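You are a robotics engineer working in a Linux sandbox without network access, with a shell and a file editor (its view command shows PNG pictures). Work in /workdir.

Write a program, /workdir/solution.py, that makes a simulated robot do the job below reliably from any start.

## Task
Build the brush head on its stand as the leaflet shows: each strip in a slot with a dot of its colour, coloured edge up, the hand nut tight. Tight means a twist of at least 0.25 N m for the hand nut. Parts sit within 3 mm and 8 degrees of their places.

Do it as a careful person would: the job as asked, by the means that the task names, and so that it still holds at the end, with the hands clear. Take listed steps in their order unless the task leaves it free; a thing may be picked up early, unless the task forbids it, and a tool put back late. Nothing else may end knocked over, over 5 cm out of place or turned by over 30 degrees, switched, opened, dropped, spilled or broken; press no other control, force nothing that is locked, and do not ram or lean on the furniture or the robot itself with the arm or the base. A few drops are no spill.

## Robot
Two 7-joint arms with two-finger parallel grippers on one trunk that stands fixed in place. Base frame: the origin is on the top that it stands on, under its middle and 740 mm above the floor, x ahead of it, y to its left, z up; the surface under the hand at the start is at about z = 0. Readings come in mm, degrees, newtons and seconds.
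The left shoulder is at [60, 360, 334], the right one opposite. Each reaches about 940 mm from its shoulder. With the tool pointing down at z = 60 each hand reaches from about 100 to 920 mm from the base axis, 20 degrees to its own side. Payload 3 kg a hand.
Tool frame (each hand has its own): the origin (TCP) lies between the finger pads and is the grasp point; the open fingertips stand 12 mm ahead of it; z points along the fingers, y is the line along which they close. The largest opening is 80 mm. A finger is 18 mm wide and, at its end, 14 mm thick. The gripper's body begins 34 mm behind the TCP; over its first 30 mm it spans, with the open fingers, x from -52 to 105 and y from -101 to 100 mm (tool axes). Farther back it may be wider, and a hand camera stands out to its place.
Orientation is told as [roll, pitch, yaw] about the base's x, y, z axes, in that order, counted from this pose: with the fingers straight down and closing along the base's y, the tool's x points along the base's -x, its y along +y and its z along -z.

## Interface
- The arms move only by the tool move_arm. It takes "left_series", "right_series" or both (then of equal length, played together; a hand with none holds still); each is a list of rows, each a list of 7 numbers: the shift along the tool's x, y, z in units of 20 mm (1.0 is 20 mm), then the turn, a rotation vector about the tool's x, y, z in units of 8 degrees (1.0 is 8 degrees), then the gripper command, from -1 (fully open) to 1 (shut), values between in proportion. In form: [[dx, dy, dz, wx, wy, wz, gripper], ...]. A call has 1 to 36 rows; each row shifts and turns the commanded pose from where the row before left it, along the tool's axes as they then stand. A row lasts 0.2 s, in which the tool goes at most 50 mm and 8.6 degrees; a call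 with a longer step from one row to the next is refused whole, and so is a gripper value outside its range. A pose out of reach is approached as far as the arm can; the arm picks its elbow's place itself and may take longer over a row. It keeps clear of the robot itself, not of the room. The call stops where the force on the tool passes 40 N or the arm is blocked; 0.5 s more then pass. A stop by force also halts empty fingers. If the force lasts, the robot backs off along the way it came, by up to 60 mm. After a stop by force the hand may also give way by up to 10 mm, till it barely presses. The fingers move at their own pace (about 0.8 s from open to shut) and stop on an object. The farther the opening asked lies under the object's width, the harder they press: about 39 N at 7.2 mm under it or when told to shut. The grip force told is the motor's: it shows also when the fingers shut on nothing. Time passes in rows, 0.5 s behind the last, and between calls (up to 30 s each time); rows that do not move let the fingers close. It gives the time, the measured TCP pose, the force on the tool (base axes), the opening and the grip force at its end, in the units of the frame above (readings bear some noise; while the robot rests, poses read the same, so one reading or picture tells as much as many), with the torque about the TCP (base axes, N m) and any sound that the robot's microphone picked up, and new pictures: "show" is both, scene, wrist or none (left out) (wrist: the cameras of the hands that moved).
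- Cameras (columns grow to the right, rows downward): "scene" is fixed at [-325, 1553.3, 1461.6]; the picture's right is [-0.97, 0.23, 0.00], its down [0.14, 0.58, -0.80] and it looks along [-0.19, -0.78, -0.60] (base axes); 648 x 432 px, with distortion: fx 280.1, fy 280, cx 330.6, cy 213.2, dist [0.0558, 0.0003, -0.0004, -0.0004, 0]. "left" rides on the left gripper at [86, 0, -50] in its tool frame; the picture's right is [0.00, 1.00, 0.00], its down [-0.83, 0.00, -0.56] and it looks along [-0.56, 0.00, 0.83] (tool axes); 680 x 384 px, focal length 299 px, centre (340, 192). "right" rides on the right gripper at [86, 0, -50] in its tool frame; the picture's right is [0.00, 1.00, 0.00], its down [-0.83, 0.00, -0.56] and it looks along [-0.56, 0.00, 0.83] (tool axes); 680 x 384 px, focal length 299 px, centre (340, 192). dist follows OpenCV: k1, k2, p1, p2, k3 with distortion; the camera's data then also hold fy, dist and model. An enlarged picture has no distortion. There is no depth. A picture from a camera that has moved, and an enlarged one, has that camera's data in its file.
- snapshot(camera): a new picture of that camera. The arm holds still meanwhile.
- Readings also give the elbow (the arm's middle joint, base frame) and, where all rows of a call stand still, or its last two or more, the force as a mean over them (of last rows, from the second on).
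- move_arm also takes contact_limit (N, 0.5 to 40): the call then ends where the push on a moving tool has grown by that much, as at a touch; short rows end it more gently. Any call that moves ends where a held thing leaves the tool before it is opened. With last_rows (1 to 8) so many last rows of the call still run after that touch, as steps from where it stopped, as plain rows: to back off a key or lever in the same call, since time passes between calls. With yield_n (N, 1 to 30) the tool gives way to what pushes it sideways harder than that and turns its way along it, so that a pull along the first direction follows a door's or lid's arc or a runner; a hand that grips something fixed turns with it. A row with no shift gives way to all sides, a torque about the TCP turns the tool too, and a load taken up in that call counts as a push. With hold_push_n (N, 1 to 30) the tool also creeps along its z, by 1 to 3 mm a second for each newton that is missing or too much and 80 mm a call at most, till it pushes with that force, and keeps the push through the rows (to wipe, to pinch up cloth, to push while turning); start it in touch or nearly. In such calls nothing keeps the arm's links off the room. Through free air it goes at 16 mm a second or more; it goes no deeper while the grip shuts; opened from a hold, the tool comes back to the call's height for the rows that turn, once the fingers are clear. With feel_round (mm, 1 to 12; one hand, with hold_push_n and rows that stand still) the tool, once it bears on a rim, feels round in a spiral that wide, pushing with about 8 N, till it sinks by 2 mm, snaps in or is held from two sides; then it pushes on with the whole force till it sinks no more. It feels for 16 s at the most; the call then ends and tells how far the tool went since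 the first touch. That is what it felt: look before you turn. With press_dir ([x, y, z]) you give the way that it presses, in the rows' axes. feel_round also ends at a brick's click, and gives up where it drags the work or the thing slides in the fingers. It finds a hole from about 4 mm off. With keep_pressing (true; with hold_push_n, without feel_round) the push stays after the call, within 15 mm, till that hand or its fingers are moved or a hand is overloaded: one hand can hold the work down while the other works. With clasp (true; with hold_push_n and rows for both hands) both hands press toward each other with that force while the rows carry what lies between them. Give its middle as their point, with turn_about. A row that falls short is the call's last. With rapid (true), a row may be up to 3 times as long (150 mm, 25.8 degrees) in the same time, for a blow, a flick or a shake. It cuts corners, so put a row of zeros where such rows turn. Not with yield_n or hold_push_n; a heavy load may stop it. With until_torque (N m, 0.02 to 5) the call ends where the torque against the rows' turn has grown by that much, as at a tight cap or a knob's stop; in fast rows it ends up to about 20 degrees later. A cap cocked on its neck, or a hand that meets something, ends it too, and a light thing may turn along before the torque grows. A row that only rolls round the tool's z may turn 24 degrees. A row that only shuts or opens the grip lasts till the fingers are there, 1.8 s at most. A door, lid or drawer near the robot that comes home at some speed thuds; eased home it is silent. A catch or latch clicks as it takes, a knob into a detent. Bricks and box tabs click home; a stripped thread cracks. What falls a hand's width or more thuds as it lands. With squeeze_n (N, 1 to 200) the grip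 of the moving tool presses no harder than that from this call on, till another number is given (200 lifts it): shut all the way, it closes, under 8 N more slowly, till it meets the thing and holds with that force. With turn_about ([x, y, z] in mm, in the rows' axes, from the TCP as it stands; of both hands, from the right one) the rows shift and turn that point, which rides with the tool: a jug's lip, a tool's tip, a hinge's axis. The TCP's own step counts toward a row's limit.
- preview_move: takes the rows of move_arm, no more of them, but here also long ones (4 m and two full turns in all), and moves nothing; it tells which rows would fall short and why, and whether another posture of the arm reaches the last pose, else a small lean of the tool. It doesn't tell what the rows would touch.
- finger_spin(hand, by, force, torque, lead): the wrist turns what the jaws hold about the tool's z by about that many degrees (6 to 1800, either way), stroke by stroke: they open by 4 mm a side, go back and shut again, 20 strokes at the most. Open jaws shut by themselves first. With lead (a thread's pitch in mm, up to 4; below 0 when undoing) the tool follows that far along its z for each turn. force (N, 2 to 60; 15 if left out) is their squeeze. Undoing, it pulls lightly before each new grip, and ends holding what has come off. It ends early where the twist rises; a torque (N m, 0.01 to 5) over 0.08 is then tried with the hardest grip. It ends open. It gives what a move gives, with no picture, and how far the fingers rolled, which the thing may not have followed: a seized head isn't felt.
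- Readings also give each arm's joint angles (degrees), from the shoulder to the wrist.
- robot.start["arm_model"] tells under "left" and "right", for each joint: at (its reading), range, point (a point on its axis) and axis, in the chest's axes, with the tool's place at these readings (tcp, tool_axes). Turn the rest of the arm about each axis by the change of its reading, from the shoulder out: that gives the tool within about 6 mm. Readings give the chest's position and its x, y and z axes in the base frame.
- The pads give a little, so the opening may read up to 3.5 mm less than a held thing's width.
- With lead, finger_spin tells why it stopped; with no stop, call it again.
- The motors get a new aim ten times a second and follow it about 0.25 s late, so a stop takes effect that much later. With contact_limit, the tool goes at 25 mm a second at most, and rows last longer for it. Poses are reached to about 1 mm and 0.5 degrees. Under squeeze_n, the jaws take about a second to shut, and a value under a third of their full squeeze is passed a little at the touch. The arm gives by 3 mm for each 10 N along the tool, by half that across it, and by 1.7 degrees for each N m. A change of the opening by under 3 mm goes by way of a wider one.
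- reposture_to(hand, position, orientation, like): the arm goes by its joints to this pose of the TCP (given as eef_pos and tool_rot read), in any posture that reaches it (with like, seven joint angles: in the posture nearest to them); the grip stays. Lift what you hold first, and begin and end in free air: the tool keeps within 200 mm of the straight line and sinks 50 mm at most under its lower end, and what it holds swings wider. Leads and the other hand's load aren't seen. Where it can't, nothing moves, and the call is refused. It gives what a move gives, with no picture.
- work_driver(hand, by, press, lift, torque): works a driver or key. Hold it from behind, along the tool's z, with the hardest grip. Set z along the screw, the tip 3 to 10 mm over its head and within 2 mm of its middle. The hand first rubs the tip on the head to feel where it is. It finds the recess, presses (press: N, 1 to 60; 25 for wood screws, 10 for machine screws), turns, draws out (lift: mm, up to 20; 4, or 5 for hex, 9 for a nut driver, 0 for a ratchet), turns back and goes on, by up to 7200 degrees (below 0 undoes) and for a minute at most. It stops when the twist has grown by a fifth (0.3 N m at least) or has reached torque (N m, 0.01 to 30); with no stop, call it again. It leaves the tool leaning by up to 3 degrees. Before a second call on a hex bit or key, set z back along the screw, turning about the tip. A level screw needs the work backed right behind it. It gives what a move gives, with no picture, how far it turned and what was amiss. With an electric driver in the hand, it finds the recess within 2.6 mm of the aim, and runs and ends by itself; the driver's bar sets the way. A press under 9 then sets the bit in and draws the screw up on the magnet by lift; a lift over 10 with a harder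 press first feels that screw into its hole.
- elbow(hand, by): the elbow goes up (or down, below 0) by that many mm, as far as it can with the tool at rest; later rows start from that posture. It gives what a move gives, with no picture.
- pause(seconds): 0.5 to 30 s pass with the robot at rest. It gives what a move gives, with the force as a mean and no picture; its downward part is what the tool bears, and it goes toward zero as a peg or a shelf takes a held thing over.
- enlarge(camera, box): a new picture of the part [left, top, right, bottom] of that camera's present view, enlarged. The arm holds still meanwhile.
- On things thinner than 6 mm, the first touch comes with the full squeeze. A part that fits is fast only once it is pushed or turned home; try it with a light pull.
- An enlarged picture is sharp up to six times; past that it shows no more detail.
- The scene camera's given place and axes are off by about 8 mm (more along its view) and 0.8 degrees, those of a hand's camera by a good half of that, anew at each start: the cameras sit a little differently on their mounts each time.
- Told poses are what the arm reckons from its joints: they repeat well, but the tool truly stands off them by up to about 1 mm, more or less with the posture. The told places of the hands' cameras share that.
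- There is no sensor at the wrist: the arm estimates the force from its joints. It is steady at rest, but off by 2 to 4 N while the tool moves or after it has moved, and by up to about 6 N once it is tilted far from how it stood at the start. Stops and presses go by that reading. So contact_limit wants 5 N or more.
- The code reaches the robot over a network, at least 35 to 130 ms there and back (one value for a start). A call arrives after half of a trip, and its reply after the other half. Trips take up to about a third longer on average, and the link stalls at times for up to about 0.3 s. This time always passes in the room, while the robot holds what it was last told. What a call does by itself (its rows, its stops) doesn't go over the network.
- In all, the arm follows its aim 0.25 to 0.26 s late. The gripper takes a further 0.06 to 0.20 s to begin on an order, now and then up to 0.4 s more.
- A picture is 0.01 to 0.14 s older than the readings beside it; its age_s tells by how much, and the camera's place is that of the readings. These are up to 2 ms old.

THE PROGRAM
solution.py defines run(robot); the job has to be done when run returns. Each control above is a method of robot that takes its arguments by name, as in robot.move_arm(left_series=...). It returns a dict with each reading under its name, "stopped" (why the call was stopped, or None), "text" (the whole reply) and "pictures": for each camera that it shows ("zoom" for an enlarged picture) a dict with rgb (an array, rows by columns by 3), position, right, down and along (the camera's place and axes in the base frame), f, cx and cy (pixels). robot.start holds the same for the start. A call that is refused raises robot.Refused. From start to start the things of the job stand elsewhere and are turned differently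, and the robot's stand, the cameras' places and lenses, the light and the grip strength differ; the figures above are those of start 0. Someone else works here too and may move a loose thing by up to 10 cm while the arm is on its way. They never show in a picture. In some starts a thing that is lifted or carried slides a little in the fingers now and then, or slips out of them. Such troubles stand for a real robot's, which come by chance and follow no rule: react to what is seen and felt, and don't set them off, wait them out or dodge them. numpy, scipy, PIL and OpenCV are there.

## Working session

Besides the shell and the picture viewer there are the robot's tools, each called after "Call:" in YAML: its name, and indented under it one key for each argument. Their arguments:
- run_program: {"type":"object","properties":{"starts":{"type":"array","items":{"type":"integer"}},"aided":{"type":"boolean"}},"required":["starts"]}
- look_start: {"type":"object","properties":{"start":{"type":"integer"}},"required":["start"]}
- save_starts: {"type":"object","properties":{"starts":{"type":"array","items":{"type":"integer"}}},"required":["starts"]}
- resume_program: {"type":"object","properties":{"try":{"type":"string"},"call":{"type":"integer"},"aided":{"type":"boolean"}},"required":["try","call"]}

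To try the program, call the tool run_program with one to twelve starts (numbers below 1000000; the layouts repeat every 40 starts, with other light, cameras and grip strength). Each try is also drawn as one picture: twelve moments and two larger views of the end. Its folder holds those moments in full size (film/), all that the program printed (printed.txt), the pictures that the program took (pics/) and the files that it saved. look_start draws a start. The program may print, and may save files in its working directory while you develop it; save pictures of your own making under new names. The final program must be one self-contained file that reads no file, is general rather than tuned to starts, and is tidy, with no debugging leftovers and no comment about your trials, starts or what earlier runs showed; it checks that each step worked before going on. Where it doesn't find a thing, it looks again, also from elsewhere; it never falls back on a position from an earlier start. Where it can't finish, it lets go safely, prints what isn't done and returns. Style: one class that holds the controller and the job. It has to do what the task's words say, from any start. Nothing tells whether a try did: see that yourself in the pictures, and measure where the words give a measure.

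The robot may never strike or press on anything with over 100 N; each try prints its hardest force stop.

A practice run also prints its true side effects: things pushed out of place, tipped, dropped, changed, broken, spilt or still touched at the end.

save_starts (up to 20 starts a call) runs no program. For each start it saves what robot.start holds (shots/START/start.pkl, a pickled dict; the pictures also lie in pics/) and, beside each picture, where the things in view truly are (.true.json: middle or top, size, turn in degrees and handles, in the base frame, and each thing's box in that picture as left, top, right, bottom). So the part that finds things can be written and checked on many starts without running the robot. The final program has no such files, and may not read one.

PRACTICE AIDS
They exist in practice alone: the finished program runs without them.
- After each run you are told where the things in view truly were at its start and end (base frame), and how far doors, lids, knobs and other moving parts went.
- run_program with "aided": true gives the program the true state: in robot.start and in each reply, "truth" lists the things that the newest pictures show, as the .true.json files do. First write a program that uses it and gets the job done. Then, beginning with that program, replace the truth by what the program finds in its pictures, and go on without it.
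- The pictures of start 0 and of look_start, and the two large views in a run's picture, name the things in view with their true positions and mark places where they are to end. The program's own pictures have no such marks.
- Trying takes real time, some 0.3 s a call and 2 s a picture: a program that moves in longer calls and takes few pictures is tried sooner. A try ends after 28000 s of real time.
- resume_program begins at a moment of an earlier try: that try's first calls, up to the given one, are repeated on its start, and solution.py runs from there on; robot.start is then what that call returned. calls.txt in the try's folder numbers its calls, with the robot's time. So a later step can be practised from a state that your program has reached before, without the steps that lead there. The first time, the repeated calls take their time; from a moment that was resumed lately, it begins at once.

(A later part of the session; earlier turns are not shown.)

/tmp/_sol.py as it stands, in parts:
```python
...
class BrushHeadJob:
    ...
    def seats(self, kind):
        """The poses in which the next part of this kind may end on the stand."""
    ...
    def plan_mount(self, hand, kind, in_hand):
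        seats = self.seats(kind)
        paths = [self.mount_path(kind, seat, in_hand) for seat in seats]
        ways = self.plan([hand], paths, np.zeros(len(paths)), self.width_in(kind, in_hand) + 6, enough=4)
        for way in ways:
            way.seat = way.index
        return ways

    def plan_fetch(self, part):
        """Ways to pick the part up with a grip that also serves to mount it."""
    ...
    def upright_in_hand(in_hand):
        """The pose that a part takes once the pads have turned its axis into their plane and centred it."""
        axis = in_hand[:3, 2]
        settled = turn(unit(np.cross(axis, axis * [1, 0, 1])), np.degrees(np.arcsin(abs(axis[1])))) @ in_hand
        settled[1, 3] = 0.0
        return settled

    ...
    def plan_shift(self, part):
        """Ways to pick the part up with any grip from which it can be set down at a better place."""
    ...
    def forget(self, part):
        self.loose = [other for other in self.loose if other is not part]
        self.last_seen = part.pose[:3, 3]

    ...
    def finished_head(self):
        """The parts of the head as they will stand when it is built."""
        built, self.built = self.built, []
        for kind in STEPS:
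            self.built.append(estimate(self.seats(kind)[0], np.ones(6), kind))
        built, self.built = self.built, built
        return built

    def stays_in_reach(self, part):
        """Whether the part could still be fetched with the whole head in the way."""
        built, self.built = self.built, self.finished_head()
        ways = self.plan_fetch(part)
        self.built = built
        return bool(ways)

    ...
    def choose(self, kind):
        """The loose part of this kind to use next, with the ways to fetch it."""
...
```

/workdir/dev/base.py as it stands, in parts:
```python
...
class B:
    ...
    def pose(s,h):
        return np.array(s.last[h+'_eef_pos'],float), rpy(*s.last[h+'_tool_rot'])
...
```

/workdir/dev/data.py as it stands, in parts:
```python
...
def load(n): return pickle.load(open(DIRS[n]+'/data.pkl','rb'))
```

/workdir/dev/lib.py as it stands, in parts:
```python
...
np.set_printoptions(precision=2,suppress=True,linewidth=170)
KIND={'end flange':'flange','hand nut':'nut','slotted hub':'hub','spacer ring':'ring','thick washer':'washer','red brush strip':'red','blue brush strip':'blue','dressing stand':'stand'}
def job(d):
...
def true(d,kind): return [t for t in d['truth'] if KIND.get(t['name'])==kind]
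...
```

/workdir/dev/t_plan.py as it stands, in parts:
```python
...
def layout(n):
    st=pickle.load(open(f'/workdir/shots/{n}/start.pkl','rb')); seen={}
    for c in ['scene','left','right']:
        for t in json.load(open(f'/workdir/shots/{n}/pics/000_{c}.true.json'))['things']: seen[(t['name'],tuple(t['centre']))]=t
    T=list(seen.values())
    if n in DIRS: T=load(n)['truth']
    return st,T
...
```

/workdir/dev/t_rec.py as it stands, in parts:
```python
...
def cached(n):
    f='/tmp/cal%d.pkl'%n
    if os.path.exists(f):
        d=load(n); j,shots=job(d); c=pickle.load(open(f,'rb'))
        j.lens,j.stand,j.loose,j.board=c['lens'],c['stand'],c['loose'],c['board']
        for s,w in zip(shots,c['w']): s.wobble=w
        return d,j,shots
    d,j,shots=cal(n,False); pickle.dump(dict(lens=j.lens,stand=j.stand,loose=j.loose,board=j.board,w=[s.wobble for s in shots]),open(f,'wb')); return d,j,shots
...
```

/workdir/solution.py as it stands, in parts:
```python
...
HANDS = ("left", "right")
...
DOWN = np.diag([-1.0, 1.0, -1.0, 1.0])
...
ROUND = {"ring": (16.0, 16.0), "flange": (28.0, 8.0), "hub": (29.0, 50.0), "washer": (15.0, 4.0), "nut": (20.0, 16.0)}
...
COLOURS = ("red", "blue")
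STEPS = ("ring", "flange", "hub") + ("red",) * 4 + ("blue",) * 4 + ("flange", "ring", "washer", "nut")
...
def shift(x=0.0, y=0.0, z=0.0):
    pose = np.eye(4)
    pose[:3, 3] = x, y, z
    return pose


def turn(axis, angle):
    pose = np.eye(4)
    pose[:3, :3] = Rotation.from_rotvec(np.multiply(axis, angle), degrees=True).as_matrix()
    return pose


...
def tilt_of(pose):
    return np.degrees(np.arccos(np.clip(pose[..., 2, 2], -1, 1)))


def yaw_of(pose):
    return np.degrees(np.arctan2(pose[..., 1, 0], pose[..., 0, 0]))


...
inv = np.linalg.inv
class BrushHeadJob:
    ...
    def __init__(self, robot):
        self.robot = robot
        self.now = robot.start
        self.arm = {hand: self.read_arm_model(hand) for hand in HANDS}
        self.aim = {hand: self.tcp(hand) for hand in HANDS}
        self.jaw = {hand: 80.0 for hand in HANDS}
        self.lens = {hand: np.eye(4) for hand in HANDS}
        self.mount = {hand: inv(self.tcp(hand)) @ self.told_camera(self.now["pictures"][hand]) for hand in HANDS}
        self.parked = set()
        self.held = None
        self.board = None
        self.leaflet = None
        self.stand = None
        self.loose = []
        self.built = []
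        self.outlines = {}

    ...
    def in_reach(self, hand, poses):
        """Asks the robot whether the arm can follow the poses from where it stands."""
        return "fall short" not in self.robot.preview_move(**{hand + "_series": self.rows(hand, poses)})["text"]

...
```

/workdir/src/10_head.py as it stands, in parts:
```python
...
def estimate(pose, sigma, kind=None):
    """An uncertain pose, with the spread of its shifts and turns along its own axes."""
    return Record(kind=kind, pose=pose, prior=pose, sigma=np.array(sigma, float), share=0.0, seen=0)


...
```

```bash
cd /workdir; cat src/60_grasp.py
```

```text
    # ------------------------------------------------------------------ planning grips

    @staticmethod
    def size_of(kind):
        """The width and the height of a part."""
        return (STRIP[1], STRIP[2]) if kind in COLOURS else (2 * ROUND[kind][0], ROUND[kind][1])

    @staticmethod
    def width_in(kind, in_hand):
        """The width of a part between the fingers."""
        if kind in COLOURS:
            return STRIP[np.abs(in_hand[1, :3]).argmax()]
        return 37.0 if kind == "nut" else 2 * ROUND[kind][0]

    def grips(self, part, spins, pitches, rolls=(0,)):
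        """Tool poses that pinch a part near its top, each with a cost; a pitch of 0 comes from over its top."""
        kind, frame, grips = part.kind, part.pose, []
        if kind not in COLOURS + ("nut",) and tilt_of(frame) > 1:
            frame = frame @ turn(Z, np.degrees(np.arctan2(frame[2, 1], frame[2, 0])))
        for pitch in pitches:
            cos, sin = np.cos(np.radians(pitch)), np.sin(np.radians(pitch))
            for rank, overlap in enumerate(OVERLAPS[kind]):
                height = max(self.size_of(kind)[1] / 2 - overlap + 9 / max(abs(cos), abs(sin)), 0)
                height *= 1 if kind in COLOURS else np.sign(cos) * (abs(cos) > 0.4)
                backs = (3, 7, 11) if abs(cos) <= 0.4 or (kind in COLOURS and frame[2, 2] < 0.7) else (3,)
                for spin in spins:
                    for roll in rolls:
                        for back in backs:
                            tool = (frame @ shift(1.5 * (kind in COLOURS), 0, height) @ turn(Z, spin) @ turn(Y, pitch)
                                    @ turn(X, roll) @ DOWN @ shift(z=-back))
                            lean = 180 - tilt_of(tool)
                            if lean < 56:
                                grips.append((tool, 2.5 * rank + 0.2 * abs(pitch) + 0.12 * lean + 1.2 * abs(roll) + 0.5 * (back - 3)))
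        return grips

    def plan_pick(self, part, hands, grips, opening, enough=6):
        """Ways to a grip: down from the carrying height to a pose with a view of the part, and on along the fingers."""
        paths, costs = [], []
        for tool, cost in grips:
            view = tool @ shift(z=-75)
            lift = max(CARRY_HEIGHT - view[2, 3], 1.0)
            starts = [shift(z=lift) @ view] + [view @ shift(z=lift / tool[2, 2])] * int(tool[2, 2] > -0.98)
            paths += [[start, view, tool] for start in starts]
            costs += [cost] * len(starts)
        ways = self.plan(hands, paths, costs, opening, [part], enough) if paths else []
        for way in ways:
            way.opening, way.in_hand = opening, inv(way.path[-1]) @ part.pose
        return ways

    def seats(self, kind):
        """The poses in which the next part of this kind may end on the stand."""
        if kind in COLOURS:
            hub = next(part for part in self.built if part.kind == "hub")
            slots = [hub.pose @ turn(Z, 90 * k + 45 * COLOURS.index(kind)) @ shift(SLOT_RADIUS, 0, -0.5) for k in range(4)]
            return [slot for slot in slots if all(np.linalg.norm(slot[:3, 3] - part.pose[:3, 3]) > 15 for part in self.built)]
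        below = COLLAR + sum(ROUND[part.kind][1] for part in self.built if part.kind in ROUND)
        return [self.stand.pose @ shift(z=below + ROUND[kind][1] / 2) @ turn(Z, yaw)
                for yaw in range(0, 360, 90 if kind == "hub" else 30)]

    def release_pose(self, kind, seat, in_hand):
        """The tool's pose when the part is as far down toward its seat as the hand can take it."""
        tool = seat @ inv(in_hand)
        if kind in COLOURS:
            return tool
        if kind == "nut":
            return shift(z=4) @ tool
        tip = self.stand.pose[2, 3] + TIP
        lift = max(tip - 30.5 - tool[2, 3], 1.0)
        if kind == "washer":
            lift = seat[2, 3] - ROUND[kind][1] / 2 + 1 - apply(tool, self.finger_points(0))[:, 2].min()
        return shift(z=max(lift, 1.0)) @ tool

    def mount_path(self, kind, seat, in_hand):
        """The poses from which the hand looks at the stand, hovers over the seat, and lets go."""
        last = self.release_pose(kind, seat, in_hand)
        tip = self.stand.pose[2, 3] + TIP
        lowest = self.part_points(kind, last @ in_hand)[:, 2].min()
        over = shift(z=max(tip + (28 if kind in COLOURS else 45) - lowest, tip + 72 - last[2, 3])) @ last
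        eye = (over @ self.mount["left"])[:3, 3]
        target = self.stand.pose[:3, 3] + (SHOULDER - 22 if kind in COLOURS else TIP) * Z
        sight = over[:3, :3] @ np.array([-np.sin(np.radians(22)), 0, np.cos(np.radians(22))])
        return [shift(*(target - eye - sight * (target - eye)[2] / sight[2])) @ over, over, last]

    def plan_mount(self, hand, kind, in_hand):
        seats = self.seats(kind)
        paths = [self.mount_path(kind, seat, in_hand) for seat in seats]
        ways = self.plan([hand], paths, np.zeros(len(paths)), self.width_in(kind, in_hand) + 6, enough=4)
        for way in ways:
            way.seat = way.index
        return ways

    def plan_fetch(self, part):
        """Ways to pick the part up with a grip that also serves to mount it."""
        if part.kind not in COLOURS:
            grips = self.grips(part, range(0, 360, 45 if part.kind == "nut" else 15), (0,))
            return self.plan_pick(part, self.builders, grips, self.size_of(part.kind)[0] + 16)
        ways = []
        for spin, pitch in [(spin, pitch) for pitch in (0, 15, -15, 30, -30) for spin in (0, 180)]:
            penalty = 6.0 * (spin == 180)
            if ways and min(way.cost for way in ways) < 0.2 * abs(pitch) + penalty + 12:
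                continue
            for hand in HANDS:
                picks = self.plan_pick(part, [hand], self.grips(part, [spin], [pitch], (0, 5, -5, 10, -10)), 22.0, 2)
                mounts = picks and self.plan_mount(hand, part.kind, self.upright_in_hand(picks[0].in_hand))
                for way in picks if mounts else ():
                    way.cost += penalty + mounts[0].cost
                    ways.append(way)
        return sorted(ways, key=lambda way: way.cost)

    @staticmethod
    def upright_in_hand(in_hand):
        """The pose that a part takes once the pads have turned its axis into their plane and centred it."""
        axis = in_hand[:3, 2]
        settled = turn(unit(np.cross(axis, axis * [1, 0, 1])), np.degrees(np.arcsin(abs(axis[1])))) @ in_hand
        settled[1, 3] = 0.0
        return settled

    def free_spots(self, part):
        """Level places on the board where there is room to grip the part from above."""
        places = [(-82, y) for y in range(-240, 241, 30)] + [(x, y) for x in (-40, 0, 40) for y in (-244, 244)]
        spots = apply(self.board, np.array([[x, y, BOARD_TOP + 4] for x, y in places]))
        room = self.gap(spots, self.fixtures() + self.things([part])) - (29 if part.kind in COLOURS else ROUND[part.kind][0])
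        away = np.array([np.linalg.norm(spots[:, :2] - self.arm[hand].shoulder[:2], axis=1) for hand in self.builders])
        handy = ((away > 295) & (away < 720)).any(0) & (np.linalg.norm(spots[:, :2] - self.stand.pose[:2, 3], axis=1) > 120)
        return [(spot, 0.3 * max(40 - gap, 0)) for spot, gap, good in zip(spots, room, handy) if good and gap > 8]

    def plan_set_down(self, hand, part, in_hand):
        """Ways to put a part on a free spot, so nearly upright that it falls flat; an overturned one goes on edge."""
        kind, axis = part.kind, in_hand[:3, 2]
        pitch = np.degrees(np.arctan2(axis[0], -axis[2]))
        if kind in ("ring", "flange", "washer"):
            pitch = wrap(pitch, 180)
        leans = (0,) if kind in COLOURS else (0, 12, 20) if kind == "hub" else (0, 15, 30, 42)
        opening = self.width_in(kind, in_hand) + 10
        paths, costs = [], []
        for lean in leans + (90,) * int(abs(pitch) > 110):
            slant = pitch - np.sign(pitch) * lean
            if abs(slant) > 52 or lean > abs(pitch) + 1:
                continue
            tool = turn(Y, slant) @ DOWN
            height = max(0.5 - self.part_points(kind, tool @ in_hand)[:, 2].min(),
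                         1.6 - apply(tool, self.finger_points(opening))[:, 2].min())
            for spot, cost in self.free_spots(part):
                for yaw in range(0, 360, 30):
                    last = shift(*spot[:2], BOARD_TOP + height) @ turn(Z, yaw) @ shift(*-(tool @ in_hand)[:2, 3]) @ tool
                    near = shift(z=55) @ last
                    lift = CARRY_HEIGHT - near[2, 3]
                    starts = [shift(z=lift) @ near] + [near @ shift(z=lift / last[2, 2])] * int(abs(slant) > 12)
                    paths += [[start, near, last] for start in starts]
                    costs += [cost + 0.35 * lean + 0.1 * abs(slant)] * len(starts)
        return self.plan([hand], paths, costs, opening, [part], 4) if paths else []

    def plan_shift(self, part):
        """Ways to pick the part up with any grip from which it can be set down at a better place."""
        if part.kind in COLOURS:
            choices = [((0, 180), STRIP[1] + 13), ((90, 270), STRIP[0] + 16)]
        else:
            choices = [(range(0, 360, 45 if part.kind == "nut" else 15), self.size_of(part.kind)[0] + 16)]
        ways = []
        for spins, opening in choices:
            for most in (45, 90, 180):
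                pitches = [pitch for pitch in range(-180, 181, 15) if abs(pitch) <= most]
                picks = self.plan_pick(part, HANDS, self.grips(part, spins, pitches), opening)
                ways += [way for way in picks if self.plan_set_down(way.hand, part, self.upright_in_hand(way.in_hand))]
                if ways:
                    break
        return sorted(ways, key=lambda way: way.cost)

    # ------------------------------------------------------------------ handling parts

    def forget(self, part):
        self.loose = [other for other in self.loose if other is not part]
        self.last_seen = part.pose[:3, 3]

    def look_again(self, hand, part):
        """Measures a loose part from close by; tells whether it is still there."""
        shot = self.close_shot(hand, part.pose[:3, 3], 48 if part.kind == "hub" else 42)
        fresh = estimate(part.pose, (3, 3, 1.5, 4, 4, 6), part.kind)
        self.forget(part)
        self.fit([shot], [fresh], (3.5, 2, 1.2, 0.7))
        self.lay_flat(shot, fresh)
        if not self.is_seen(shot, fresh):
            fresh = self.recognise(shot, part.kind, part.pose[:3, 3] + (20 * Z if part.kind == "hub" else 0), 16)
        if fresh is not None:
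            part.pose = fresh.pose
            self.loose.append(part)
        return fresh is not None

    def holds(self):
        """Whether the part is still between the fingers; if not, it is taken to be somewhere below."""
        part = self.held
        if abs(self.now[part.hand + "_opening"] - self.width_in(part.kind, part.in_hand) + 1) < 5.5:
            return True
        part.pose, self.held = self.tcp(part.hand) @ part.in_hand, None
        self.forget(part)
        return False

    def pick(self, part, way):
        """Follows a planned way to the part and lifts it; tells whether the part is in the hand."""
        hand, planned = way.hand, part.pose
        self.set_jaws(hand, way.opening)
        if not self.move(hand, way.path[1]):
            return False
        self.settle(hand)
        if not self.look_again(hand, part):
            return False
        moved = part.pose[:3, 3] - planned[:3, 3]
        turned = np.degrees(np.arccos(min(1.0, abs(part.pose[:3, 2] @ planned[:3, 2]))))
        grip = part.pose @ inv(way.in_hand) if part.kind in COLOURS + ("nut",) else shift(*moved) @ way.path[-1]
        swivel = Rotation.from_matrix((inv(way.path[-1]) @ grip)[:3, :3]).magnitude()
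        if np.linalg.norm(moved) > 8 or turned > 7 or swivel > 0.15 or not np.isfinite(self.hand_cost(grip, way.opening, [part])):
            return False
        near = grip @ shift(z=-(20 + OVERLAPS[part.kind][0]))
        if not (self.move(hand, near, 20) and self.move(hand, grip, 4, contact_limit=10)):
            self.move(hand, way.path[1], 20)
            return False
        self.set_jaws(hand, 0)
        part.hand, part.in_hand = hand, self.upright_in_hand(inv(self.tcp(hand)) @ part.pose)
        self.held = part
        if self.holds():
            lifted = shift(z=32) @ grip
            self.move(hand, lifted if self.in_reach(hand, [lifted]) else grip @ shift(z=-40), 6)
            self.rise(hand)
            if self.holds():
                return True
        self.set_jaws(hand, way.opening)
        return False

    def look_in_hand(self):
        """Measures how the part sits between the fingers; tells whether that worked."""
        part, hand = self.held, self.held.hand
        tool = self.tcp(hand)
        shot = self.close_shot(hand, (tool @ part.in_hand)[:3, 3], {"hub": 44, "red": 40, "blue": 40, "flange": 27}.get(part.kind, 23))
        fresh = estimate(tool @ part.in_hand, (2, 2, 2, 4, 4, 4), part.kind)
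        self.fit([shot], [fresh], (2.5, 1.5, 0.8, 0.5))
        if fresh.share < 0.8:
            poses = [tool @ shift(z=depth) @ turn(Y, pitch) @ part.in_hand @ turn(Z, spin)
                     for depth in (-4, 0, 4, 8) for pitch in range(-40, 41, 8)
                     for spin in {"hub": (-9, 0, 9), "nut": (-15, 0, 15)}.get(part.kind, [0])]
            other = self.best_fit(shot, part.kind, poses, 7, (3, 3, 3, 6, 6, 6))
            fresh = other if other.seen * (other.share - 0.55) > fresh.seen * (fresh.share - 0.5) else fresh
        if fresh.share < 0.5 or fresh.seen < 25:
            return False
        part.in_hand = inv(tool) @ fresh.pose
        return True

    def let_go(self):
        """Opens the fingers and notes where the part was left."""
        part, self.held = self.held, None
        part.pose = self.tcp(part.hand) @ part.in_hand
        self.set_jaws(part.hand, self.width_in(part.kind, part.in_hand) + (7 if part.kind in COLOURS else 11))

    def set_down(self):
        """Puts the part in the hand on a free spot and looks how it lies there."""
        part, hand = self.held, self.held.hand
        for way in self.plan_set_down(hand, part, part.in_hand):
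            entered = self.enter(way) and self.move(hand, way.path[1], 25)
            if not self.holds():
                return
            if entered:
                self.move(hand, shift(z=10) @ way.path[2], 10, contact_limit=10)
                self.move(hand, way.path[2], 2.5, contact_limit=7)
                self.let_go()
                self.forget(part)
                self.move(hand, way.path[1], 15)
                self.move(hand, way.path[0])
                self.examine(part.kind, part.pose[:3, 3] * [1, 1, 0] + (BOARD_TOP + self.size_of(part.kind)[1] * 0.7) * Z)
                return
        raise RuntimeError(f"found no place to put the {NAMES[part.kind]} down")

    def try_ways(self, part, ways):
        """Picks the part up by the first of the ways that the arm can follow."""
        for way in ways[:5]:
            if self.enter(way):
                return self.pick(part, way)
        return False

    def shift_part(self, part):
        """Brings a part that lies awkwardly to a place where it lies well."""
        if self.try_ways(part, self.plan_shift(part)):
            self.look_in_hand()
            self.set_down()
```

```bash
cd /workdir; cat src/70_job.py; cat dev/collect.py; cat dev/show.py dev/mont.py; ls runs | tail -20
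```

```text
    # ------------------------------------------------------------------ the job

    def find_kit(self):
        """Finds the stand and the board roughly; gives the pictures taken."""
        for hand in HANDS:
            self.rise(hand, 350)
        shots, best = [], (0.0, None)
        for hand, x, y in (("right", 290, -30), ("left", 290, 380), ("right", 330, -400), ("left", 330, 700), ("left", 420, 150)):
            if len(shots) >= 2 and best[0] > 0.5:
                break
            for shot in self.wide_look([hand], (x, y, 0), 480):
                shots.append(shot)
                best = max(best, self.spot_kit(shot), key=lambda entry: entry[0])
        if best[0] < 0.2:
            raise RuntimeError("found no stand")
        self.stand = estimate(best[1], (20, 20, 0.2, 0.05, 0.05, 6), "stand")
        self.board = best[1] @ shift(-25, 0, -BOARD_TOP)
        self.find_leaflet(shots)
        return shots

    def find_leaflet(self, shots):
        self.leaflet = self.spot_leaflet(shots)

    def calibrate(self, shots):
        """Looks at the kit from all sides, which gives its pose and how the cameras sit on the hands."""
        for hand, side in zip(HANDS, (1, -1)):
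            for x, y, distance, slant, yaw in ((-70, 190, 400, 0, 0), (-20, 70, 290, 25, 0), (-20, 70, 290, 0, 75),
                                               (-20, 70, 290, 0, -75), (-20, 70, 290, 15, 170), (-90, 0, 380, 0, 0)):
                shots += self.wide_look([hand], apply(self.stand.pose, np.array([[x, side * y, 0]]))[0], distance, slant, -side * yaw)
        cameras = list(self.lens.values()) + [shot.wobble for shot in shots]
        self.fit(shots, [self.stand], (14, 14, 8, 4, 2), cameras)
        self.board = self.stand.pose @ shift(-25, 0, -BOARD_TOP)
        strips = [estimate(self.rack_pose(colour, i), (3, 2, 0.3, 0.7, 0.3, 1), colour) for colour in COLOURS for i in range(4)]
        self.loose = list(strips)
        self.fit(shots, [self.stand] + strips, (2, 1, 0.7), cameras)
        if self.stand.share < 0.55:
            raise RuntimeError("could not measure the stand")
        self.board = shift(*self.stand.pose[:2, 3]) @ turn(Z, yaw_of(self.stand.pose)) @ shift(-25)
        self.loose = [strip for strip in strips if strip.share > 0.45]

    def survey(self):
        shots = self.find_kit()
        self.calibrate(shots)
        self.find_leaflet(shots)
        ring = inv(shift(z=15) @ DOWN) @ np.eye(4)
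        self.builders = [hand for hand in HANDS if self.plan_mount(hand, "ring", ring)]
        if not self.builders:
            raise RuntimeError("no arm reaches the stand")
        self.examine("washer", self.post().pose[:3, 3] + (POST_TOP + 2) * Z)
        for kind in ("hub", "flange", "nut", "ring", "washer"):
            self.look_for(kind, shots, STEPS.count(kind))

    def finished_head(self):
        """The parts of the head as they will stand when it is built."""
        built, self.built = self.built, []
        for kind in STEPS:
            self.built.append(estimate(self.seats(kind)[0], np.ones(6), kind))
        built, self.built = self.built, built
        return built

    def stays_in_reach(self, part):
        """Whether the part could still be fetched with the whole head in the way."""
        built, self.built = self.built, self.finished_head()
        ways = self.plan_fetch(part)
        self.built = built
        return bool(ways)

    def clear_the_way(self):
        """Moves the parts for the last steps that the growing head would shut in."""
        for kind in STEPS[-4:]:
            for _ in range(3):
                parts = self.loose_parts(kind)
                if len(parts) < STEPS.count(kind) or any(self.stays_in_reach(part) for part in parts):
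                    break
                self.shift_part(parts[0])

    def look_at_stand(self, hand):
        """Measures the stand and the hub on it from where the hand is; looks round for it if it has moved."""
        before = self.stand.pose
        tip = before[:3, 3] + TIP * Z
        shots = [self.close_shot(hand, tip - 95 * Z, 75), self.close_shot(hand, tip - 18 * Z, 26)]
        self.stand.prior, self.stand.sigma = before, np.array([3, 3, 0.7, 0.15, 0.15, 3])
        self.fit(shots, [self.stand], (3, 1.5, 0.8, 0.5))
        if self.stand.share < 0.45:
            shot = self.wide_shot(hand)
            poses = [before @ turn(Z, yaw) for yaw in range(-42, 43, 4)]
            self.stand.prior = self.stand.pose = self.rank_poses(shot, "stand", poses, 110)[0][1]
            self.stand.prior[:3, 3] = self.cast(shot, self.project(shot, self.stand.pose[:3, 3]), before[2, 3])[0]
            self.stand.sigma[:2] = 10
            self.fit([shot], [self.stand], (10, 6, 3, 1.5))
            if self.stand.share < 0.45:
                self.stand.pose = before
                return False
        for part in self.built:
            part.pose = self.stand.pose @ inv(before) @ part.pose
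        return np.linalg.norm(self.stand.pose[:3, 3] - before[:3, 3]) < 8

    def look_at_hub(self, hand):
        """Measures the hub, which has some play on the spindle; tells whether it is where it was."""
        hub = next(part for part in self.built if part.kind == "hub")
        fresh = estimate(hub.pose, (2, 2, 0.8, 0.4, 0.4, 4), "hub")
        shot = self.close_shot(hand, hub.pose[:3, 3] + ROUND["hub"][1] / 2 * Z, 36)
        self.built = [fresh if part is hub else part for part in self.built]
        self.fit([shot], [fresh], (2, 1.2, 0.7, 0.4))
        if fresh.share > 0.65:
            return True
        fresh.pose = hub.pose
        return False

    def lower_onto(self, seat, nudge):
        """Lowers the held part toward its seat by feel; tells whether it went on far enough to be let go."""
        part, hand = self.held, self.held.hand
        kind, base = part.kind, self.stand.pose[2, 3]
        _, over, last = self.mount_path(kind, seat, part.in_hand)
        aside = shift(*last[:3, :2] @ nudge * [1, 1, 0])
        over, last = aside @ over, aside @ last
        bottom = (last @ part.in_hand)[2, 3] - self.size_of(kind)[1] / 2

        def with_bottom_at(height):
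            return shift(z=max(height - bottom, 0)) @ last

        if kind in COLOURS:
            entry = seat[2, 3] + STRIP[2] / 2 + 1
            inside, enough = entry - 9, bottom + 6
        else:
            entry = base + TIP
            inside = base + SHOULDER - 6
            enough = {"nut": entry - 3.5, "washer": entry - 8}.get(kind, max(base + SHOULDER - 12, bottom + 3))
        if (self.move(hand, over, 25) and self.move(hand, with_bottom_at(entry + 5), 14)
                and self.move(hand, with_bottom_at(inside), 1.6, contact_limit=7) and inside > bottom):
            self.move(hand, last, 3.5, contact_limit=12)
        if not self.holds():
            return False
        if (self.tcp(hand) @ part.in_hand)[2, 3] - self.size_of(kind)[1] / 2 < enough:
            return True
        self.move(hand, over, 12)
        return False

    def tighten(self, hand):
        """Spins the nut down its thread; tells whether the twist rose to the tightening torque."""
        for _ in range(5):
            self.now = self.robot.finger_spin(hand=hand, by=1200, force=15, torque=TIGHT, lead=THREAD_PITCH)
            self.aim[hand], self.jaw[hand] = self.tcp(hand), self.now[hand + "_opening"]
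            if self.now["stopped"]:
                return "rose to the torque" in self.now["stopped"]
        return False

    def is_seated(self, hand, part, seat):
        """Looks whether the part has come down to its seat."""
        fresh = estimate(seat, (0.8, 0.8, 2, 1.5, 1.5, 3 if part.kind != "nut" else 20), part.kind)
        shot = self.close_shot(hand, seat[:3, 3] + self.size_of(part.kind)[1] / 2 * Z, 48)
        if part.kind == "nut":
            fresh.pose = fresh.prior = self.rank_poses(shot, "nut", [seat @ turn(Z, spin) for spin in range(0, 45, 5)], 1)[0][1]
        self.fit([shot], [fresh], (2, 1.2, 0.7))
        part.pose = fresh.pose if part.kind == "hub" else seat
        return fresh.share > 0.5 and np.linalg.norm(fresh.pose[:3, 3] - seat[:3, 3]) < 3

    def mount_held(self):
        """Puts the part in the hand on the stand; tells whether it sits there."""
        part, hand, kind = self.held, self.held.hand, self.held.kind
        way = None
        for nudge in NUDGES:
            if not self.holds():
                return False
            if way is None:
                pitch = 180 - tilt_of(part.in_hand) if self.look_in_hand() else 90
                ways = self.plan_mount(hand, kind, part.in_hand) if pitch < MOST_PITCH[kind] else []
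                way = next((way for way in ways if self.enter(way) or not self.holds()), None)
                if way is None or self.held is None:
                    break
            else:
                self.move(hand, way.path[0], 25)
            self.settle(hand)
            if not self.holds():
                return False
            if not (kind in COLOURS and self.look_at_hub(hand)) and not self.look_at_stand(hand):
                way = None
                continue
            planned, seat = part.in_hand, self.seats(kind)[way.seat]
            if not self.look_in_hand() or abs(tilt_of(part.in_hand) - tilt_of(planned)) > 6:
                way = None
                continue
            if self.lower_onto(seat, np.array(nudge)):
                return self.leave_on_stand(way, seat)
        if self.held is not None and self.holds():
            self.set_down()
        return False

    def leave_on_stand(self, way, seat):
        """Lets go of a part that is on its way down, a nut after tightening it, and checks that it is seated."""
        part, hand = self.held, self.held.hand
        tight = part.kind != "nut" or self.tighten(hand)
        self.let_go()
        self.forget(part)
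        self.move(hand, shift(z=way.path[1][2, 3] - self.aim[hand][2, 3]) @ self.aim[hand], 15)
        self.move(hand, way.path[0], 25)
        self.settle(hand)
        if self.is_seated(hand, part, seat) and tight:
            self.built.append(part)
            return True
        raise RuntimeError(f"the {NAMES[part.kind]} is not seated")

    def choose(self, kind):
        """The loose part of this kind to use next, with the ways to fetch it."""
        parts = self.loose_parts(kind)
        if kind in COLOURS:
            parts.sort(key=lambda part: (part.pose[2, 2] < 0.9, part.pose[0, 3]))
        elif len(parts) > 1:
            parts.sort(key=self.stays_in_reach)
        return parts[0], self.plan_fetch(parts[0])

    def do_step(self, kind):
        for _ in range(12):
            if not self.loose_parts(kind) and not self.search(kind, 1, self.last_seen):
                raise RuntimeError(f"found no {NAMES[kind]}")
            part, ways = self.choose(kind)
            if not ways:
                self.shift_part(part)
            elif self.try_ways(part, ways) and self.mount_held():
                return
        raise RuntimeError(f"could not mount the {NAMES[kind]}")

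    def withdraw(self):
        """Puts down what is still held and takes both hands out of the way."""
        if self.held is not None and self.holds():
            self.set_down()
        for hand in HANDS:
            self.park(hand)

    def run(self):
        try:
            self.survey()
            self.clear_the_way()
            for kind in STEPS:
                self.do_step(kind)
        except (RuntimeError, self.robot.Refused) as trouble:
            print(f"Stopped: {trouble}. Not done:", ", ".join(NAMES[kind] for kind in STEPS[len(self.built):]))
        try:
            self.withdraw()
        except (RuntimeError, self.robot.Refused) as trouble:
            print(f"The hands are not clear: {trouble}")
        if len(self.built) == len(STEPS):
            print("The brush head is built and its nut is tight.")


def run(robot):
    BrushHeadJob(robot).run()

import pickle
def run(robot):
    import builtins; log=open("log.txt","w"); print=lambda *a: builtins.print(*a,file=log,flush=True)
    j=BrushHeadJob(robot); shots=[]; truth={}
    class P:
        Refused=robot.Refused; start=robot.start
        def __getattr__(s,n):
            def f(**k):
                try: o=getattr(robot,n)(**k)
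                except robot.Refused as e: print('refused',n,k,e); raise
                for t in o.get('truth') or []: truth[(t['name'],round(t['centre'][0]/8),round(t['centre'][1]/8))]=t
                if o.get('stopped'): print(n,o['stopped'])
                return o
            return f
    j.robot=P(); raw=[]
    orig=j.shot
    def shot(h,pic):
        s=orig(h,pic); d=dict(vars(s)); d['image']=pic['rgb']; d['tag']=j.tag; d['joints']=j.joints(h); shots.append(d); return s
    j.shot=shot
    for t in robot.start['truth']: truth[(t['name'],round(t['centre'][0]/8),round(t['centre'][1]/8))]=t
    for h in HANDS: j.rise(h,350)
    j.tag='first'
    for h,y in (('right',-30),('left',380)):
        print(j.go_look([h],np.array([290,y,0.]),480)); j.wide_shot(h)
    S=np.array([t for t in truth.values() if t['name']=='dressing stand'][0]['centre'],float); S[2]=12
    j.board=shift(S[0]-25,S[1]); j.leaflet=shift(S[0]+130,S[1]); j.stand=Record(kind='stand',pose=shift(*S))
    K={'end flange':'flange','hand nut':'nut','slotted hub':'hub','spacer ring':'ring','thick washer':'washer'}
    for h,s in (('left',1),('right',-1)):
        for i,(dx,dy,dist,sl,yaw) in enumerate([(-70,190,400,0,0),(-20,70,290,25,0),(-20,70,290,0,75),(-20,70,290,0,-75),(-20,70,290,15,170),(-90,0,380,0,0)]):
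            j.tag='cal%d'%i
            r=j.go_look([h],S+[dx,s*dy,0],dist,sl,yaw if s<0 else -yaw); print(h,i,r,j.now['t'],j.now[h+'_eef_pos'],j.now[h+'_tool_rot'],j.now[h+'_joint angles'])
            if r:
                j.wide_shot(h)
                if i in (0,5):
                    for t in list(truth.values()):
                        dy2=(t['centre'][1]-S[1])*s
                        if t['name'] in K and (dy2>110 if i==0 else -10<dy2<=110):
                            j.tag=(K[t['name']],t['centre']); j.close_shot(h,np.array(t['centre'])+np.random.uniform(-5,5,3),50)
                if i==1: j.tag='standzoom'; j.close_shot(h,S+[0,0,90],70)
    pickle.dump(dict(shots=shots,truth=list(truth.values()),start={k:v for k,v in robot.start.items()}),open('data.pkl','wb'))
import pickle,sys,cv2,numpy as np
def sheet(ims,cols,out,scale=1.0):
    ims=[cv2.resize(i,None,fx=scale,fy=scale,interpolation=cv2.INTER_AREA) for i in ims]
    while len(ims)%cols: ims.append(ims[0]*0)
    cv2.imwrite(out,np.vstack([np.hstack(ims[i:i+cols]) for i in range(0,len(ims),cols)])[:,:,::-1])
if __name__=='__main__':
    d=pickle.load(open(sys.argv[1]+'/data.pkl','rb')); ims=[]
    for s in d['shots']:
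        im=s['image'].copy(); cv2.putText(im,s['hand'][0]+' '+str(s['tag']),(5,25),0,0.8,(0,255,0),2); ims.append(im)
    sheet(ims,4,'pics/m1.png',0.55)
import pickle,cv2,numpy as np,sys
d=sys.argv[1]; out=sys.argv[2]
def L(n):
    im=pickle.load(open(d+'/'+n+'.pkl','rb'))[0]['rgb'][:,:,::-1].copy()
    im=cv2.resize(im,(680,384)) if im.shape[:2]!=(384,680) else im
    cv2.putText(im,n,(5,18),0,0.6,(0,255,0),2); return im
ims=[L(n) for n in sys.argv[3:]]
if len(ims)%2: ims.append(ims[0]*0)
cv2.imwrite(out,np.vstack([np.hstack(ims[i:i+2]) for i in range(0,len(ims),2)]))
009_start0
010_start0
011_start0
012_start0
013_start0
014_start0
014_start22
014_start39
015_start12
015_start14
015_start16
015_start18
015_start2
015_start23
015_start26
015_start27
015_start28
015_start35
015_start4
015_start5
```

View /workdir/start0/pics/000_scene.png

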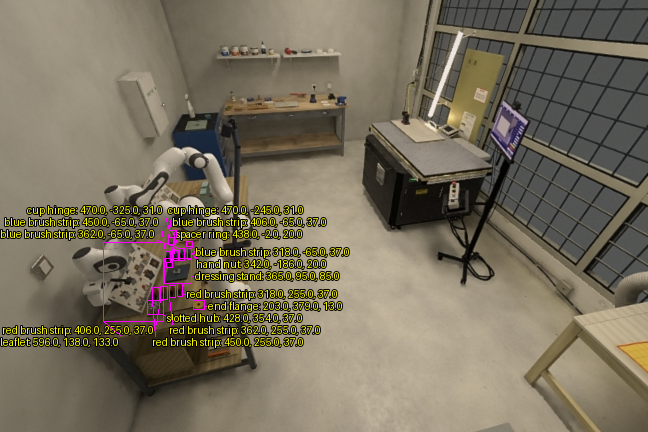

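View /workdir/start0/pics/000_right.png

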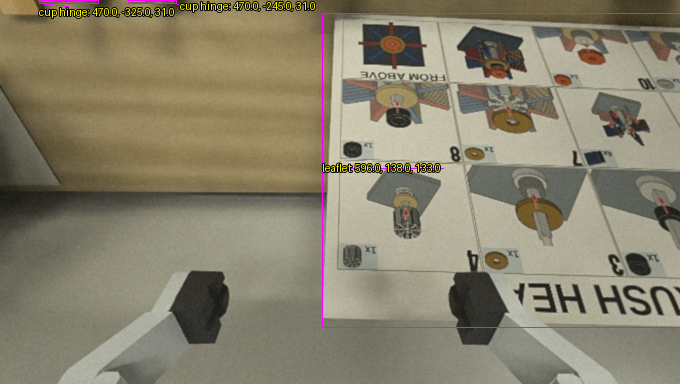

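```bash
cd /workdir; sed -n 28,45p src/50_find.py
cat > dev/build.sh <<'EOF'
#!/bin/bash
# usage: dev/build.sh [dev [extra.py]]
cd /workdir
python3 - "$@" <<'PY'
import glob,sys
src='\n\n'.join(open(f).read().rstrip('\n') for f in sorted(glob.glob('src/*.py')))+'\n'
if len(sys.argv)>1:
    src+='\n\n'+open('dev/hook.py').read()
    for f in sys.argv[2:]: src+='\n\n'+open(f).read()
open('solution.py','w').write(src)
compile(src,'solution.py','exec')
PY
EOF
chmod +x dev/build.sh
cat > dev/hook.py <<'EOF'
import time as _time, traceback as _tb, pickle as _pk, builtins as _bi
np.set_printoptions(precision=1, suppress=True, linewidth=200)
_K = {'end flange': 'flange', 'hand nut': 'nut', 'slotted hub': 'hub', 'spacer ring': 'ring', 'thick washer': 'washer',
      'red brush strip': 'red', 'blue brush strip': 'blue', 'dressing stand': 'stand'}
def _vec(p): return np.array([*p[:3, 3], *Rotation.from_matrix(p[:3, :3]).as_rotvec(degrees=True)])
def _fmt(v):
    if isinstance(v, Record):
        if hasattr(v, 'kind'): return '<%s %s t%.0f y%.0f s%.2f/%d>' % (v.kind, v.pose[:3, 3], tilt_of(v.pose), yaw_of(v.pose), v.share, v.seen)
        if hasattr(v, 'path'): return '<way %s c%.0f %s lean%.0f yaw%.0f>' % (v.hand, v.cost, v.path[-1][:3, 3], 180 - tilt_of(v.path[-1]), yaw_of(v.path[-1] @ DOWN))
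        if hasattr(v, 'image'): return '<shot %s>' % getattr(v, 'n', '')
        return '<rec>'
    if isinstance(v, np.ndarray): return str(v[:3, 3]) if v.shape == (4, 4) else str(v) if v.size < 8 else '<arr>'
    if isinstance(v, (list, tuple)): return '[%d: %s]' % (len(v), _fmt(v[0])) if len(v) > 3 else '(' + ','.join(map(_fmt, v)) + ')'
    if isinstance(v, float): return '%.2f' % v
    return str(v)
class DevJob(BrushHeadJob):
    def __init__(s, robot):
        s.log = open('log.txt', 'w'); s.depth = 0; s.truth = {}; s.nshot = 0; s.ncall = 0; s.last_truth = []
        class P:
            Refused = robot.Refused; start = robot.start
            def __getattr__(_, n):
                def f(**k):
                    s.ncall += 1
                    try: o = getattr(robot, n)(**k)
                    except robot.Refused as e: s.say('REFUSED', n, str(e)[:200]); raise
                    if o.get('truth'): s.last_truth = o['truth']
                    if n == 'preview_move':
                        if 'fall short' in o['text']: s.say('preview', o['text'][:200].replace('\n', ' '))
                    else:
                        snd = [l for l in o['text'].split('\n') if 'sound' in l or 'heard' in l]
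                        if o.get('stopped') or snd:
                            h = k.get('hand') or ('left' if 'left_series' in k else 'right')
                            s.say('  !', n, o.get('stopped'), snd, o[h + '_eef_pos'], o[h + '_force'], o[h + '_opening'])
                    return o
                return f
        super().__init__(P())
    def say(s, *a): _bi.print('%6.1f %4d' % (s.now['t'], s.ncall), ' ' * s.depth, *a, file=s.log, flush=True)
    def shot(s, hand, picture):
        r = super().shot(hand, picture); s.nshot += 1; r.n = s.nshot; r.truth = s.last_truth
        d = dict(vars(r)); d['image'] = np.asarray(picture['rgb'], np.uint8)
        d['state'] = dict(lens=s.lens, stand=s.stand, board=s.board, leaflet=s.leaflet, loose=s.loose, built=s.built, held=s.held, wood=s.wood,
                          parked=s.parked, builders=s.builders, now={k: v for k, v in s.now.items() if k not in ('pictures', 'arm_model', 'truth')})
        _pk.dump(d, open('s%03d.pkl' % r.n, 'wb'))
        return r
    def fit(s, shots, parts, reaches, also=()):
        super().fit(shots, parts, reaches, also)
        if len(shots) <= 2 and len(parts) == 1:
            p = parts[0]; near = [t for t in shots[0].truth if _K.get(t['name']) == p.kind]
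            c = p.pose[:3, 3] + (73 * Z if p.kind == 'stand' else 0)
            t = min(near, key=lambda t: np.linalg.norm(c - t['centre'])) if near else None
            s.say('fit', [x.n for x in shots], _fmt(p), 'd', _vec(inv(p.prior) @ p.pose), '' if t is None else 'err %s t%s' % (c - t['centre'], t.get('tilt')))
            s.fits.append(([x.n for x in shots], p.kind, p.pose.copy(), p.share))
    fits = []
def _traced(name):
    inner = getattr(DevJob, name)
    def f(s, *a, **k):
        t0 = _time.process_time(); quiet = name in _QUIET
        if not quiet: s.say('>', name, *map(_fmt, a))
        s.depth += 1
        try: r = inner(s, *a, **k)
        finally: s.depth -= 1
        extra = ''
        if name == 'look_in_hand' and s.held is not None: extra = _vec(DOWN @ s.held.in_hand)
        if name in ('holds', 'set_jaws'): extra = (s.now['left_opening'], s.now['right_opening'])
        if name == 'move': extra = (s.now[a[0] + '_eef_pos'], s.now[a[0] + '_force'])
        if name in ('holds', 'in_reach') and r or name == 'move' and r and not k: return r
        s.say('=' if quiet else '<', name, *(map(_fmt, a) if quiet else ()), '->', _fmt(r), extra, '(%.1fs)' % (_time.process_time() - t0))
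        return r
    setattr(DevJob, name, f)
_QUIET = 'plan_fetch plan_shift plan_mount plan_set_down go_look spot_kit spot_leaflet holds move enter stays_in_reach is_seen swing'.split()
for _n in _QUIET + ('find_kit calibrate survey clear_the_way do_step examine search pick look_again look_in_hand mount_held lower_onto '
                    'leave_on_stand is_seated set_down shift_part look_at_stand look_at_hub tighten withdraw').split() + globals().get('_MORE', []):
    if hasattr(DevJob, _n): _traced(_n)
def run(robot):
    job = DevJob(robot)
    _pk.dump({k: v for k, v in robot.start.items()}, open('start.pkl', 'wb'))
    try: job.run()
    except Exception: job.say(_tb.format_exc()); print(_tb.format_exc()[-600:])
    _pk.dump(job.fits, open('fits.pkl', 'wb'))
    print('t=%.0f calls=%d shots=%d cpu=%.0f' % (job.now['t'], job.ncall, job.nshot, _time.process_time()))
EOF
cat > dev/t_plan2.py <<'EOF'
from t_rec import *
P=pickle.load(open('/tmp/parts.pkl','rb'))
def world(n):
    d,j,shots=cached(n); S=true(d,'stand')[0]['centre']
    L=[t for t in d['truth'] if t['name']=='leaflet'][0]
    j.leaflet=shift(L['centre'][0]-96,L['centre'][1])
    for t in d['truth']:
        k=KIND.get(t['name'])
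        if k in ROUND:
            c=[p for (m,i),p in P.items() if m==n and p is not None and p.kind==k and np.linalg.norm(p.pose[:3,3]-t['centre'])<12]
            if any(o.kind==k and np.linalg.norm(o.pose[:3,3]-t['centre'])<12 for o in j.loose): continue
            p=max(c,key=lambda p:p.share) if c else estimate(shift(*t['centre']),np.ones(6),k)
            if t['tilt']==0: p.pose=shift(*t['centre'])
            if k!='nut' and p.pose[2,2]<0: p.pose=p.pose@turn(X,180)
            p.pose[:3,3]=t['centre']; j.loose.append(p)
    j.parked={'left','right'}
    return d,j
def w(ways): return '%s c%.0f lean%.0f yaw%.0f'%(ways[0].hand[0],ways[0].cost,180-tilt_of(ways[0].path[-1]),yaw_of(ways[0].path[-1]@DOWN)) if ways else 'NONE'
if __name__=='__main__':
  for n in map(int,sys.argv[1:]):
    d,j=world(n); S=j.stand.pose[:3,3]
    j.builders=[h for h in HANDS if j.plan_mount(h,'ring',DOWN)]
    print('==',n,S,'leaflet',j.leaflet[:3,3]-S,j.builders)
    for p in j.loose:
        if p.kind in ROUND:
            t=time.time(); a=j.plan_fetch(p); t1=time.time()-t; b=j.stays_in_reach(p); t=time.time(); c=[] if a and b else j.plan_shift(p)
            print(p.kind,np.round(p.pose[:3,3]-S),'t%.0f'%tilt_of(p.pose),w(a),'%.1fs'%t1,b,'' if a and b else 'shift '+w(c)+' %.1fs'%(time.time()-t))
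    head=j.finished_head(); j.built=head[:3]; j.loose=[p for p in j.loose if p.kind in COLOURS]
    for k in STEPS[3:11]:
        t=time.time(); p,a=j.choose(k); print(k,np.round(p.pose[:3,3]-S),w(a),'%.1fs'%(time.time()-t),end=' | ')
        if a: m=j.plan_mount(a[0].hand,k,j.upright_in_hand(a[0].in_hand)); print(w(m)); p.pose=j.seats(k)[m[0].seat]
        else: print(); p.pose=j.seats(k)[0]
        j.forget(p); j.built.append(p)
EOF
cd dev; timeout 500 python3 t_plan2.py 0 22
```

```text
                 "dot": lambda: ramp(red, 0.0, 0.15) * ramp(blue, 0.02, 0.09),
                 "hub": lambda: grey, "washer": lambda: grey * ramp(light, -0.5, -0.3),
                 "leaflet": lambda: grey * ramp(light, -0.3, 0.0)}
        return (tints[kind]() * (colours[..., 1] >= 0)).astype(np.float32).reshape(points.shape[:-1])

    @staticmethod
    def level_grid(height):
        """Points over the bench, GRID mm apart."""
        x, y = np.meshgrid(np.arange(20, 720, GRID), np.arange(-800, 1000, GRID), indexing="ij")
        return np.stack([x, y, np.full_like(x, height)], -1)

    @staticmethod
    def ring_mean(values, inner, outer):
        """The mean of a map over the ring between two radii round each of its points."""
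        steps = np.arange(-(outer // GRID), outer // GRID + 1) * GRID
        radii = np.hypot(*np.meshgrid(steps, steps))
        kernel = ((radii >= inner) & (radii <= outer)).astype(np.float32)
        return cv2.filter2D(values, -1, kernel / kernel.sum(), borderType=cv2.BORDER_CONSTANT)
== 0 [365.49  95.01  11.48] leaflet [134.51  42.99 -11.48] ['left', 'right']
hub [ 63. 259.  26.] t0 l c1 lean0 yaw15 0.2s True 
flange [-162.  284.    2.] t20 NONE 0.0s False shift r c13 lean25 yaw173 3.2s
ring [ 73. -97.   9.] t0 NONE 0.0s False shift r c14 lean15 yaw120 1.5s
nut [ -23. -281.    9.] t0 l c0 lean0 yaw-90 0.1s True 
ring [-184.  106.   -3.] t0 r c0 lean0 yaw165 0.1s True 
flange [-222. -202.   -7.] t0 l c0 lean0 yaw-105 0.2s True 
washer [-115.   45.   11.] t0 r c1 lean0 yaw180 0.2s True 
red [-47. 160.  25.] r c10 lean0 yaw-90 0.2s | r c5 lean0 yaw90
red [ -3. 160.  25.] r c13 lean1 yaw-90 0.2s | r c5 lean0 yaw-180
red [ 41. 160.  25.] l c7 lean1 yaw-90 0.2s | l c5 lean0 yaw-90
red [ 85. 160.  25.] l c14 lean6 yaw-90 0.1s | l c5 lean0 yaw0
blue [ -47. -161.   25.] l c5 lean0 yaw-90 0.2s | l c5 lean0 yaw-135
blue [  -3. -161.   25.] l c5 lean15 yaw-90 0.4s | l c0 lean15 yaw-45
blue [  42. -161.   25.] l c12 lean1 yaw-90 0.1s | l c5 lean0 yaw45
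blue [  86. -161.   25.] r c16 lean16 yaw-90 0.4s | r c1 lean15 yaw134
== 22 [365.36  94.98  11.51] leaflet [148.64   0.02 -11.51] ['left', 'right']
hub [-60. 336.  13.] t0 NONE 0.2s False shift r c5 lean15 yaw-105 1.7s
ring [-208.  140.   -4.] t0 NONE 0.1s False shift r c6 lean15 yaw105 1.4s
flange [ 65. 301.   1.] t18 l c5 lean18 yaw107 0.1s True 
ring [126.  22.   3.] t90 NONE 0.0s False shift NONE 3.6s
flange [-138. -297.    1.] t21 NONE 0.2s False shift l c4 lean7 yaw-76 1.3s
washer [-115.   45.   10.] t0 r c1 lean0 yaw90 0.2s True 
nut [-189.   18.   -4.] t0 r c0 lean0 yaw0 0.1s True 
red [-47. 160.  25.] r c11 lean1 yaw-90 0.2s | r c5 lean0 yaw90
red [ -2. 160.  25.] r c13 lean1 yaw-90 0.2s | r c5 lean0 yaw-0
red [ 42. 160.  25.] l c7 lean1 yaw-90 0.2s | l c5 lean0 yaw-90
red [ 86. 160.  25.] l c6 lean1 yaw-90 0.1s | l c6 lean0 yaw180
blue [ -47. -161.   25.] l c5 lean1 yaw-90 0.2s | l c5 lean0 yaw45
blue [  -3. -161.   25.] l c5 lean15 yaw-90 0.4s | l c0 lean15 yaw-45
blue [  41. -161.   25.] l c7 lean15 yaw-90 0.4s | l c2 lean15 yaw-135
blue [  86. -161.   25.] l c7 lean1 yaw-90 0.1s | l c7 lean0 yaw135
```

```bash
cd /workdir/dev; (timeout 550 python3 t_plan2.py 2 4 5 12 14 16 18 > /tmp/p1.txt 2>&1 &) ; timeout 550 python3 t_plan2.py 23 26 27 28 35 39 > /tmp/p2.txt 2>&1; sleep 15; cat /tmp/p1.txt /tmp/p2.txt | grep -E "==|NONE|False|Error|c[2-9][0-9]"; cd ..; dev/build.sh dev
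```

```text
    L=[t for t in d['truth'] if t['name']=='leaflet'][0]
IndexError: list index out of range
```

```bash
cd /workdir/dev; cat /tmp/p1.txt /tmp/p2.txt | head -50; cat t_plan.py | head -30
```

```text
Traceback (most recent call last):
  File "/workdir/dev/t_plan2.py", line 21, in <module>
    d,j=world(n); S=j.stand.pose[:3,3]
        ~~~~~^^^
  File "/workdir/dev/t_plan2.py", line 5, in world
    L=[t for t in d['truth'] if t['name']=='leaflet'][0]
      ~~~~~~~~~~~~~~~~~~~~~~~~~~~~~~~~~~~~~~~~~~~~~~~^^^
IndexError: list index out of range
from lib import *
import json
def layout(n):
    st=pickle.load(open(f'/workdir/shots/{n}/start.pkl','rb')); seen={}
    for c in ['scene','left','right']:
        for t in json.load(open(f'/workdir/shots/{n}/pics/000_{c}.true.json'))['things']: seen[(t['name'],tuple(t['centre']))]=t
    T=list(seen.values())
    if n in DIRS: T=load(n)['truth']
    return st,T
if __name__=='__main__':
  for n in range(40):
    st,T=layout(n); names=[KIND.get(t['name'],t['name']) for t in T]
    print(n,{k:names.count(k) for k in ('stand','leaflet','ring','flange','hub','nut','red','blue')})
```

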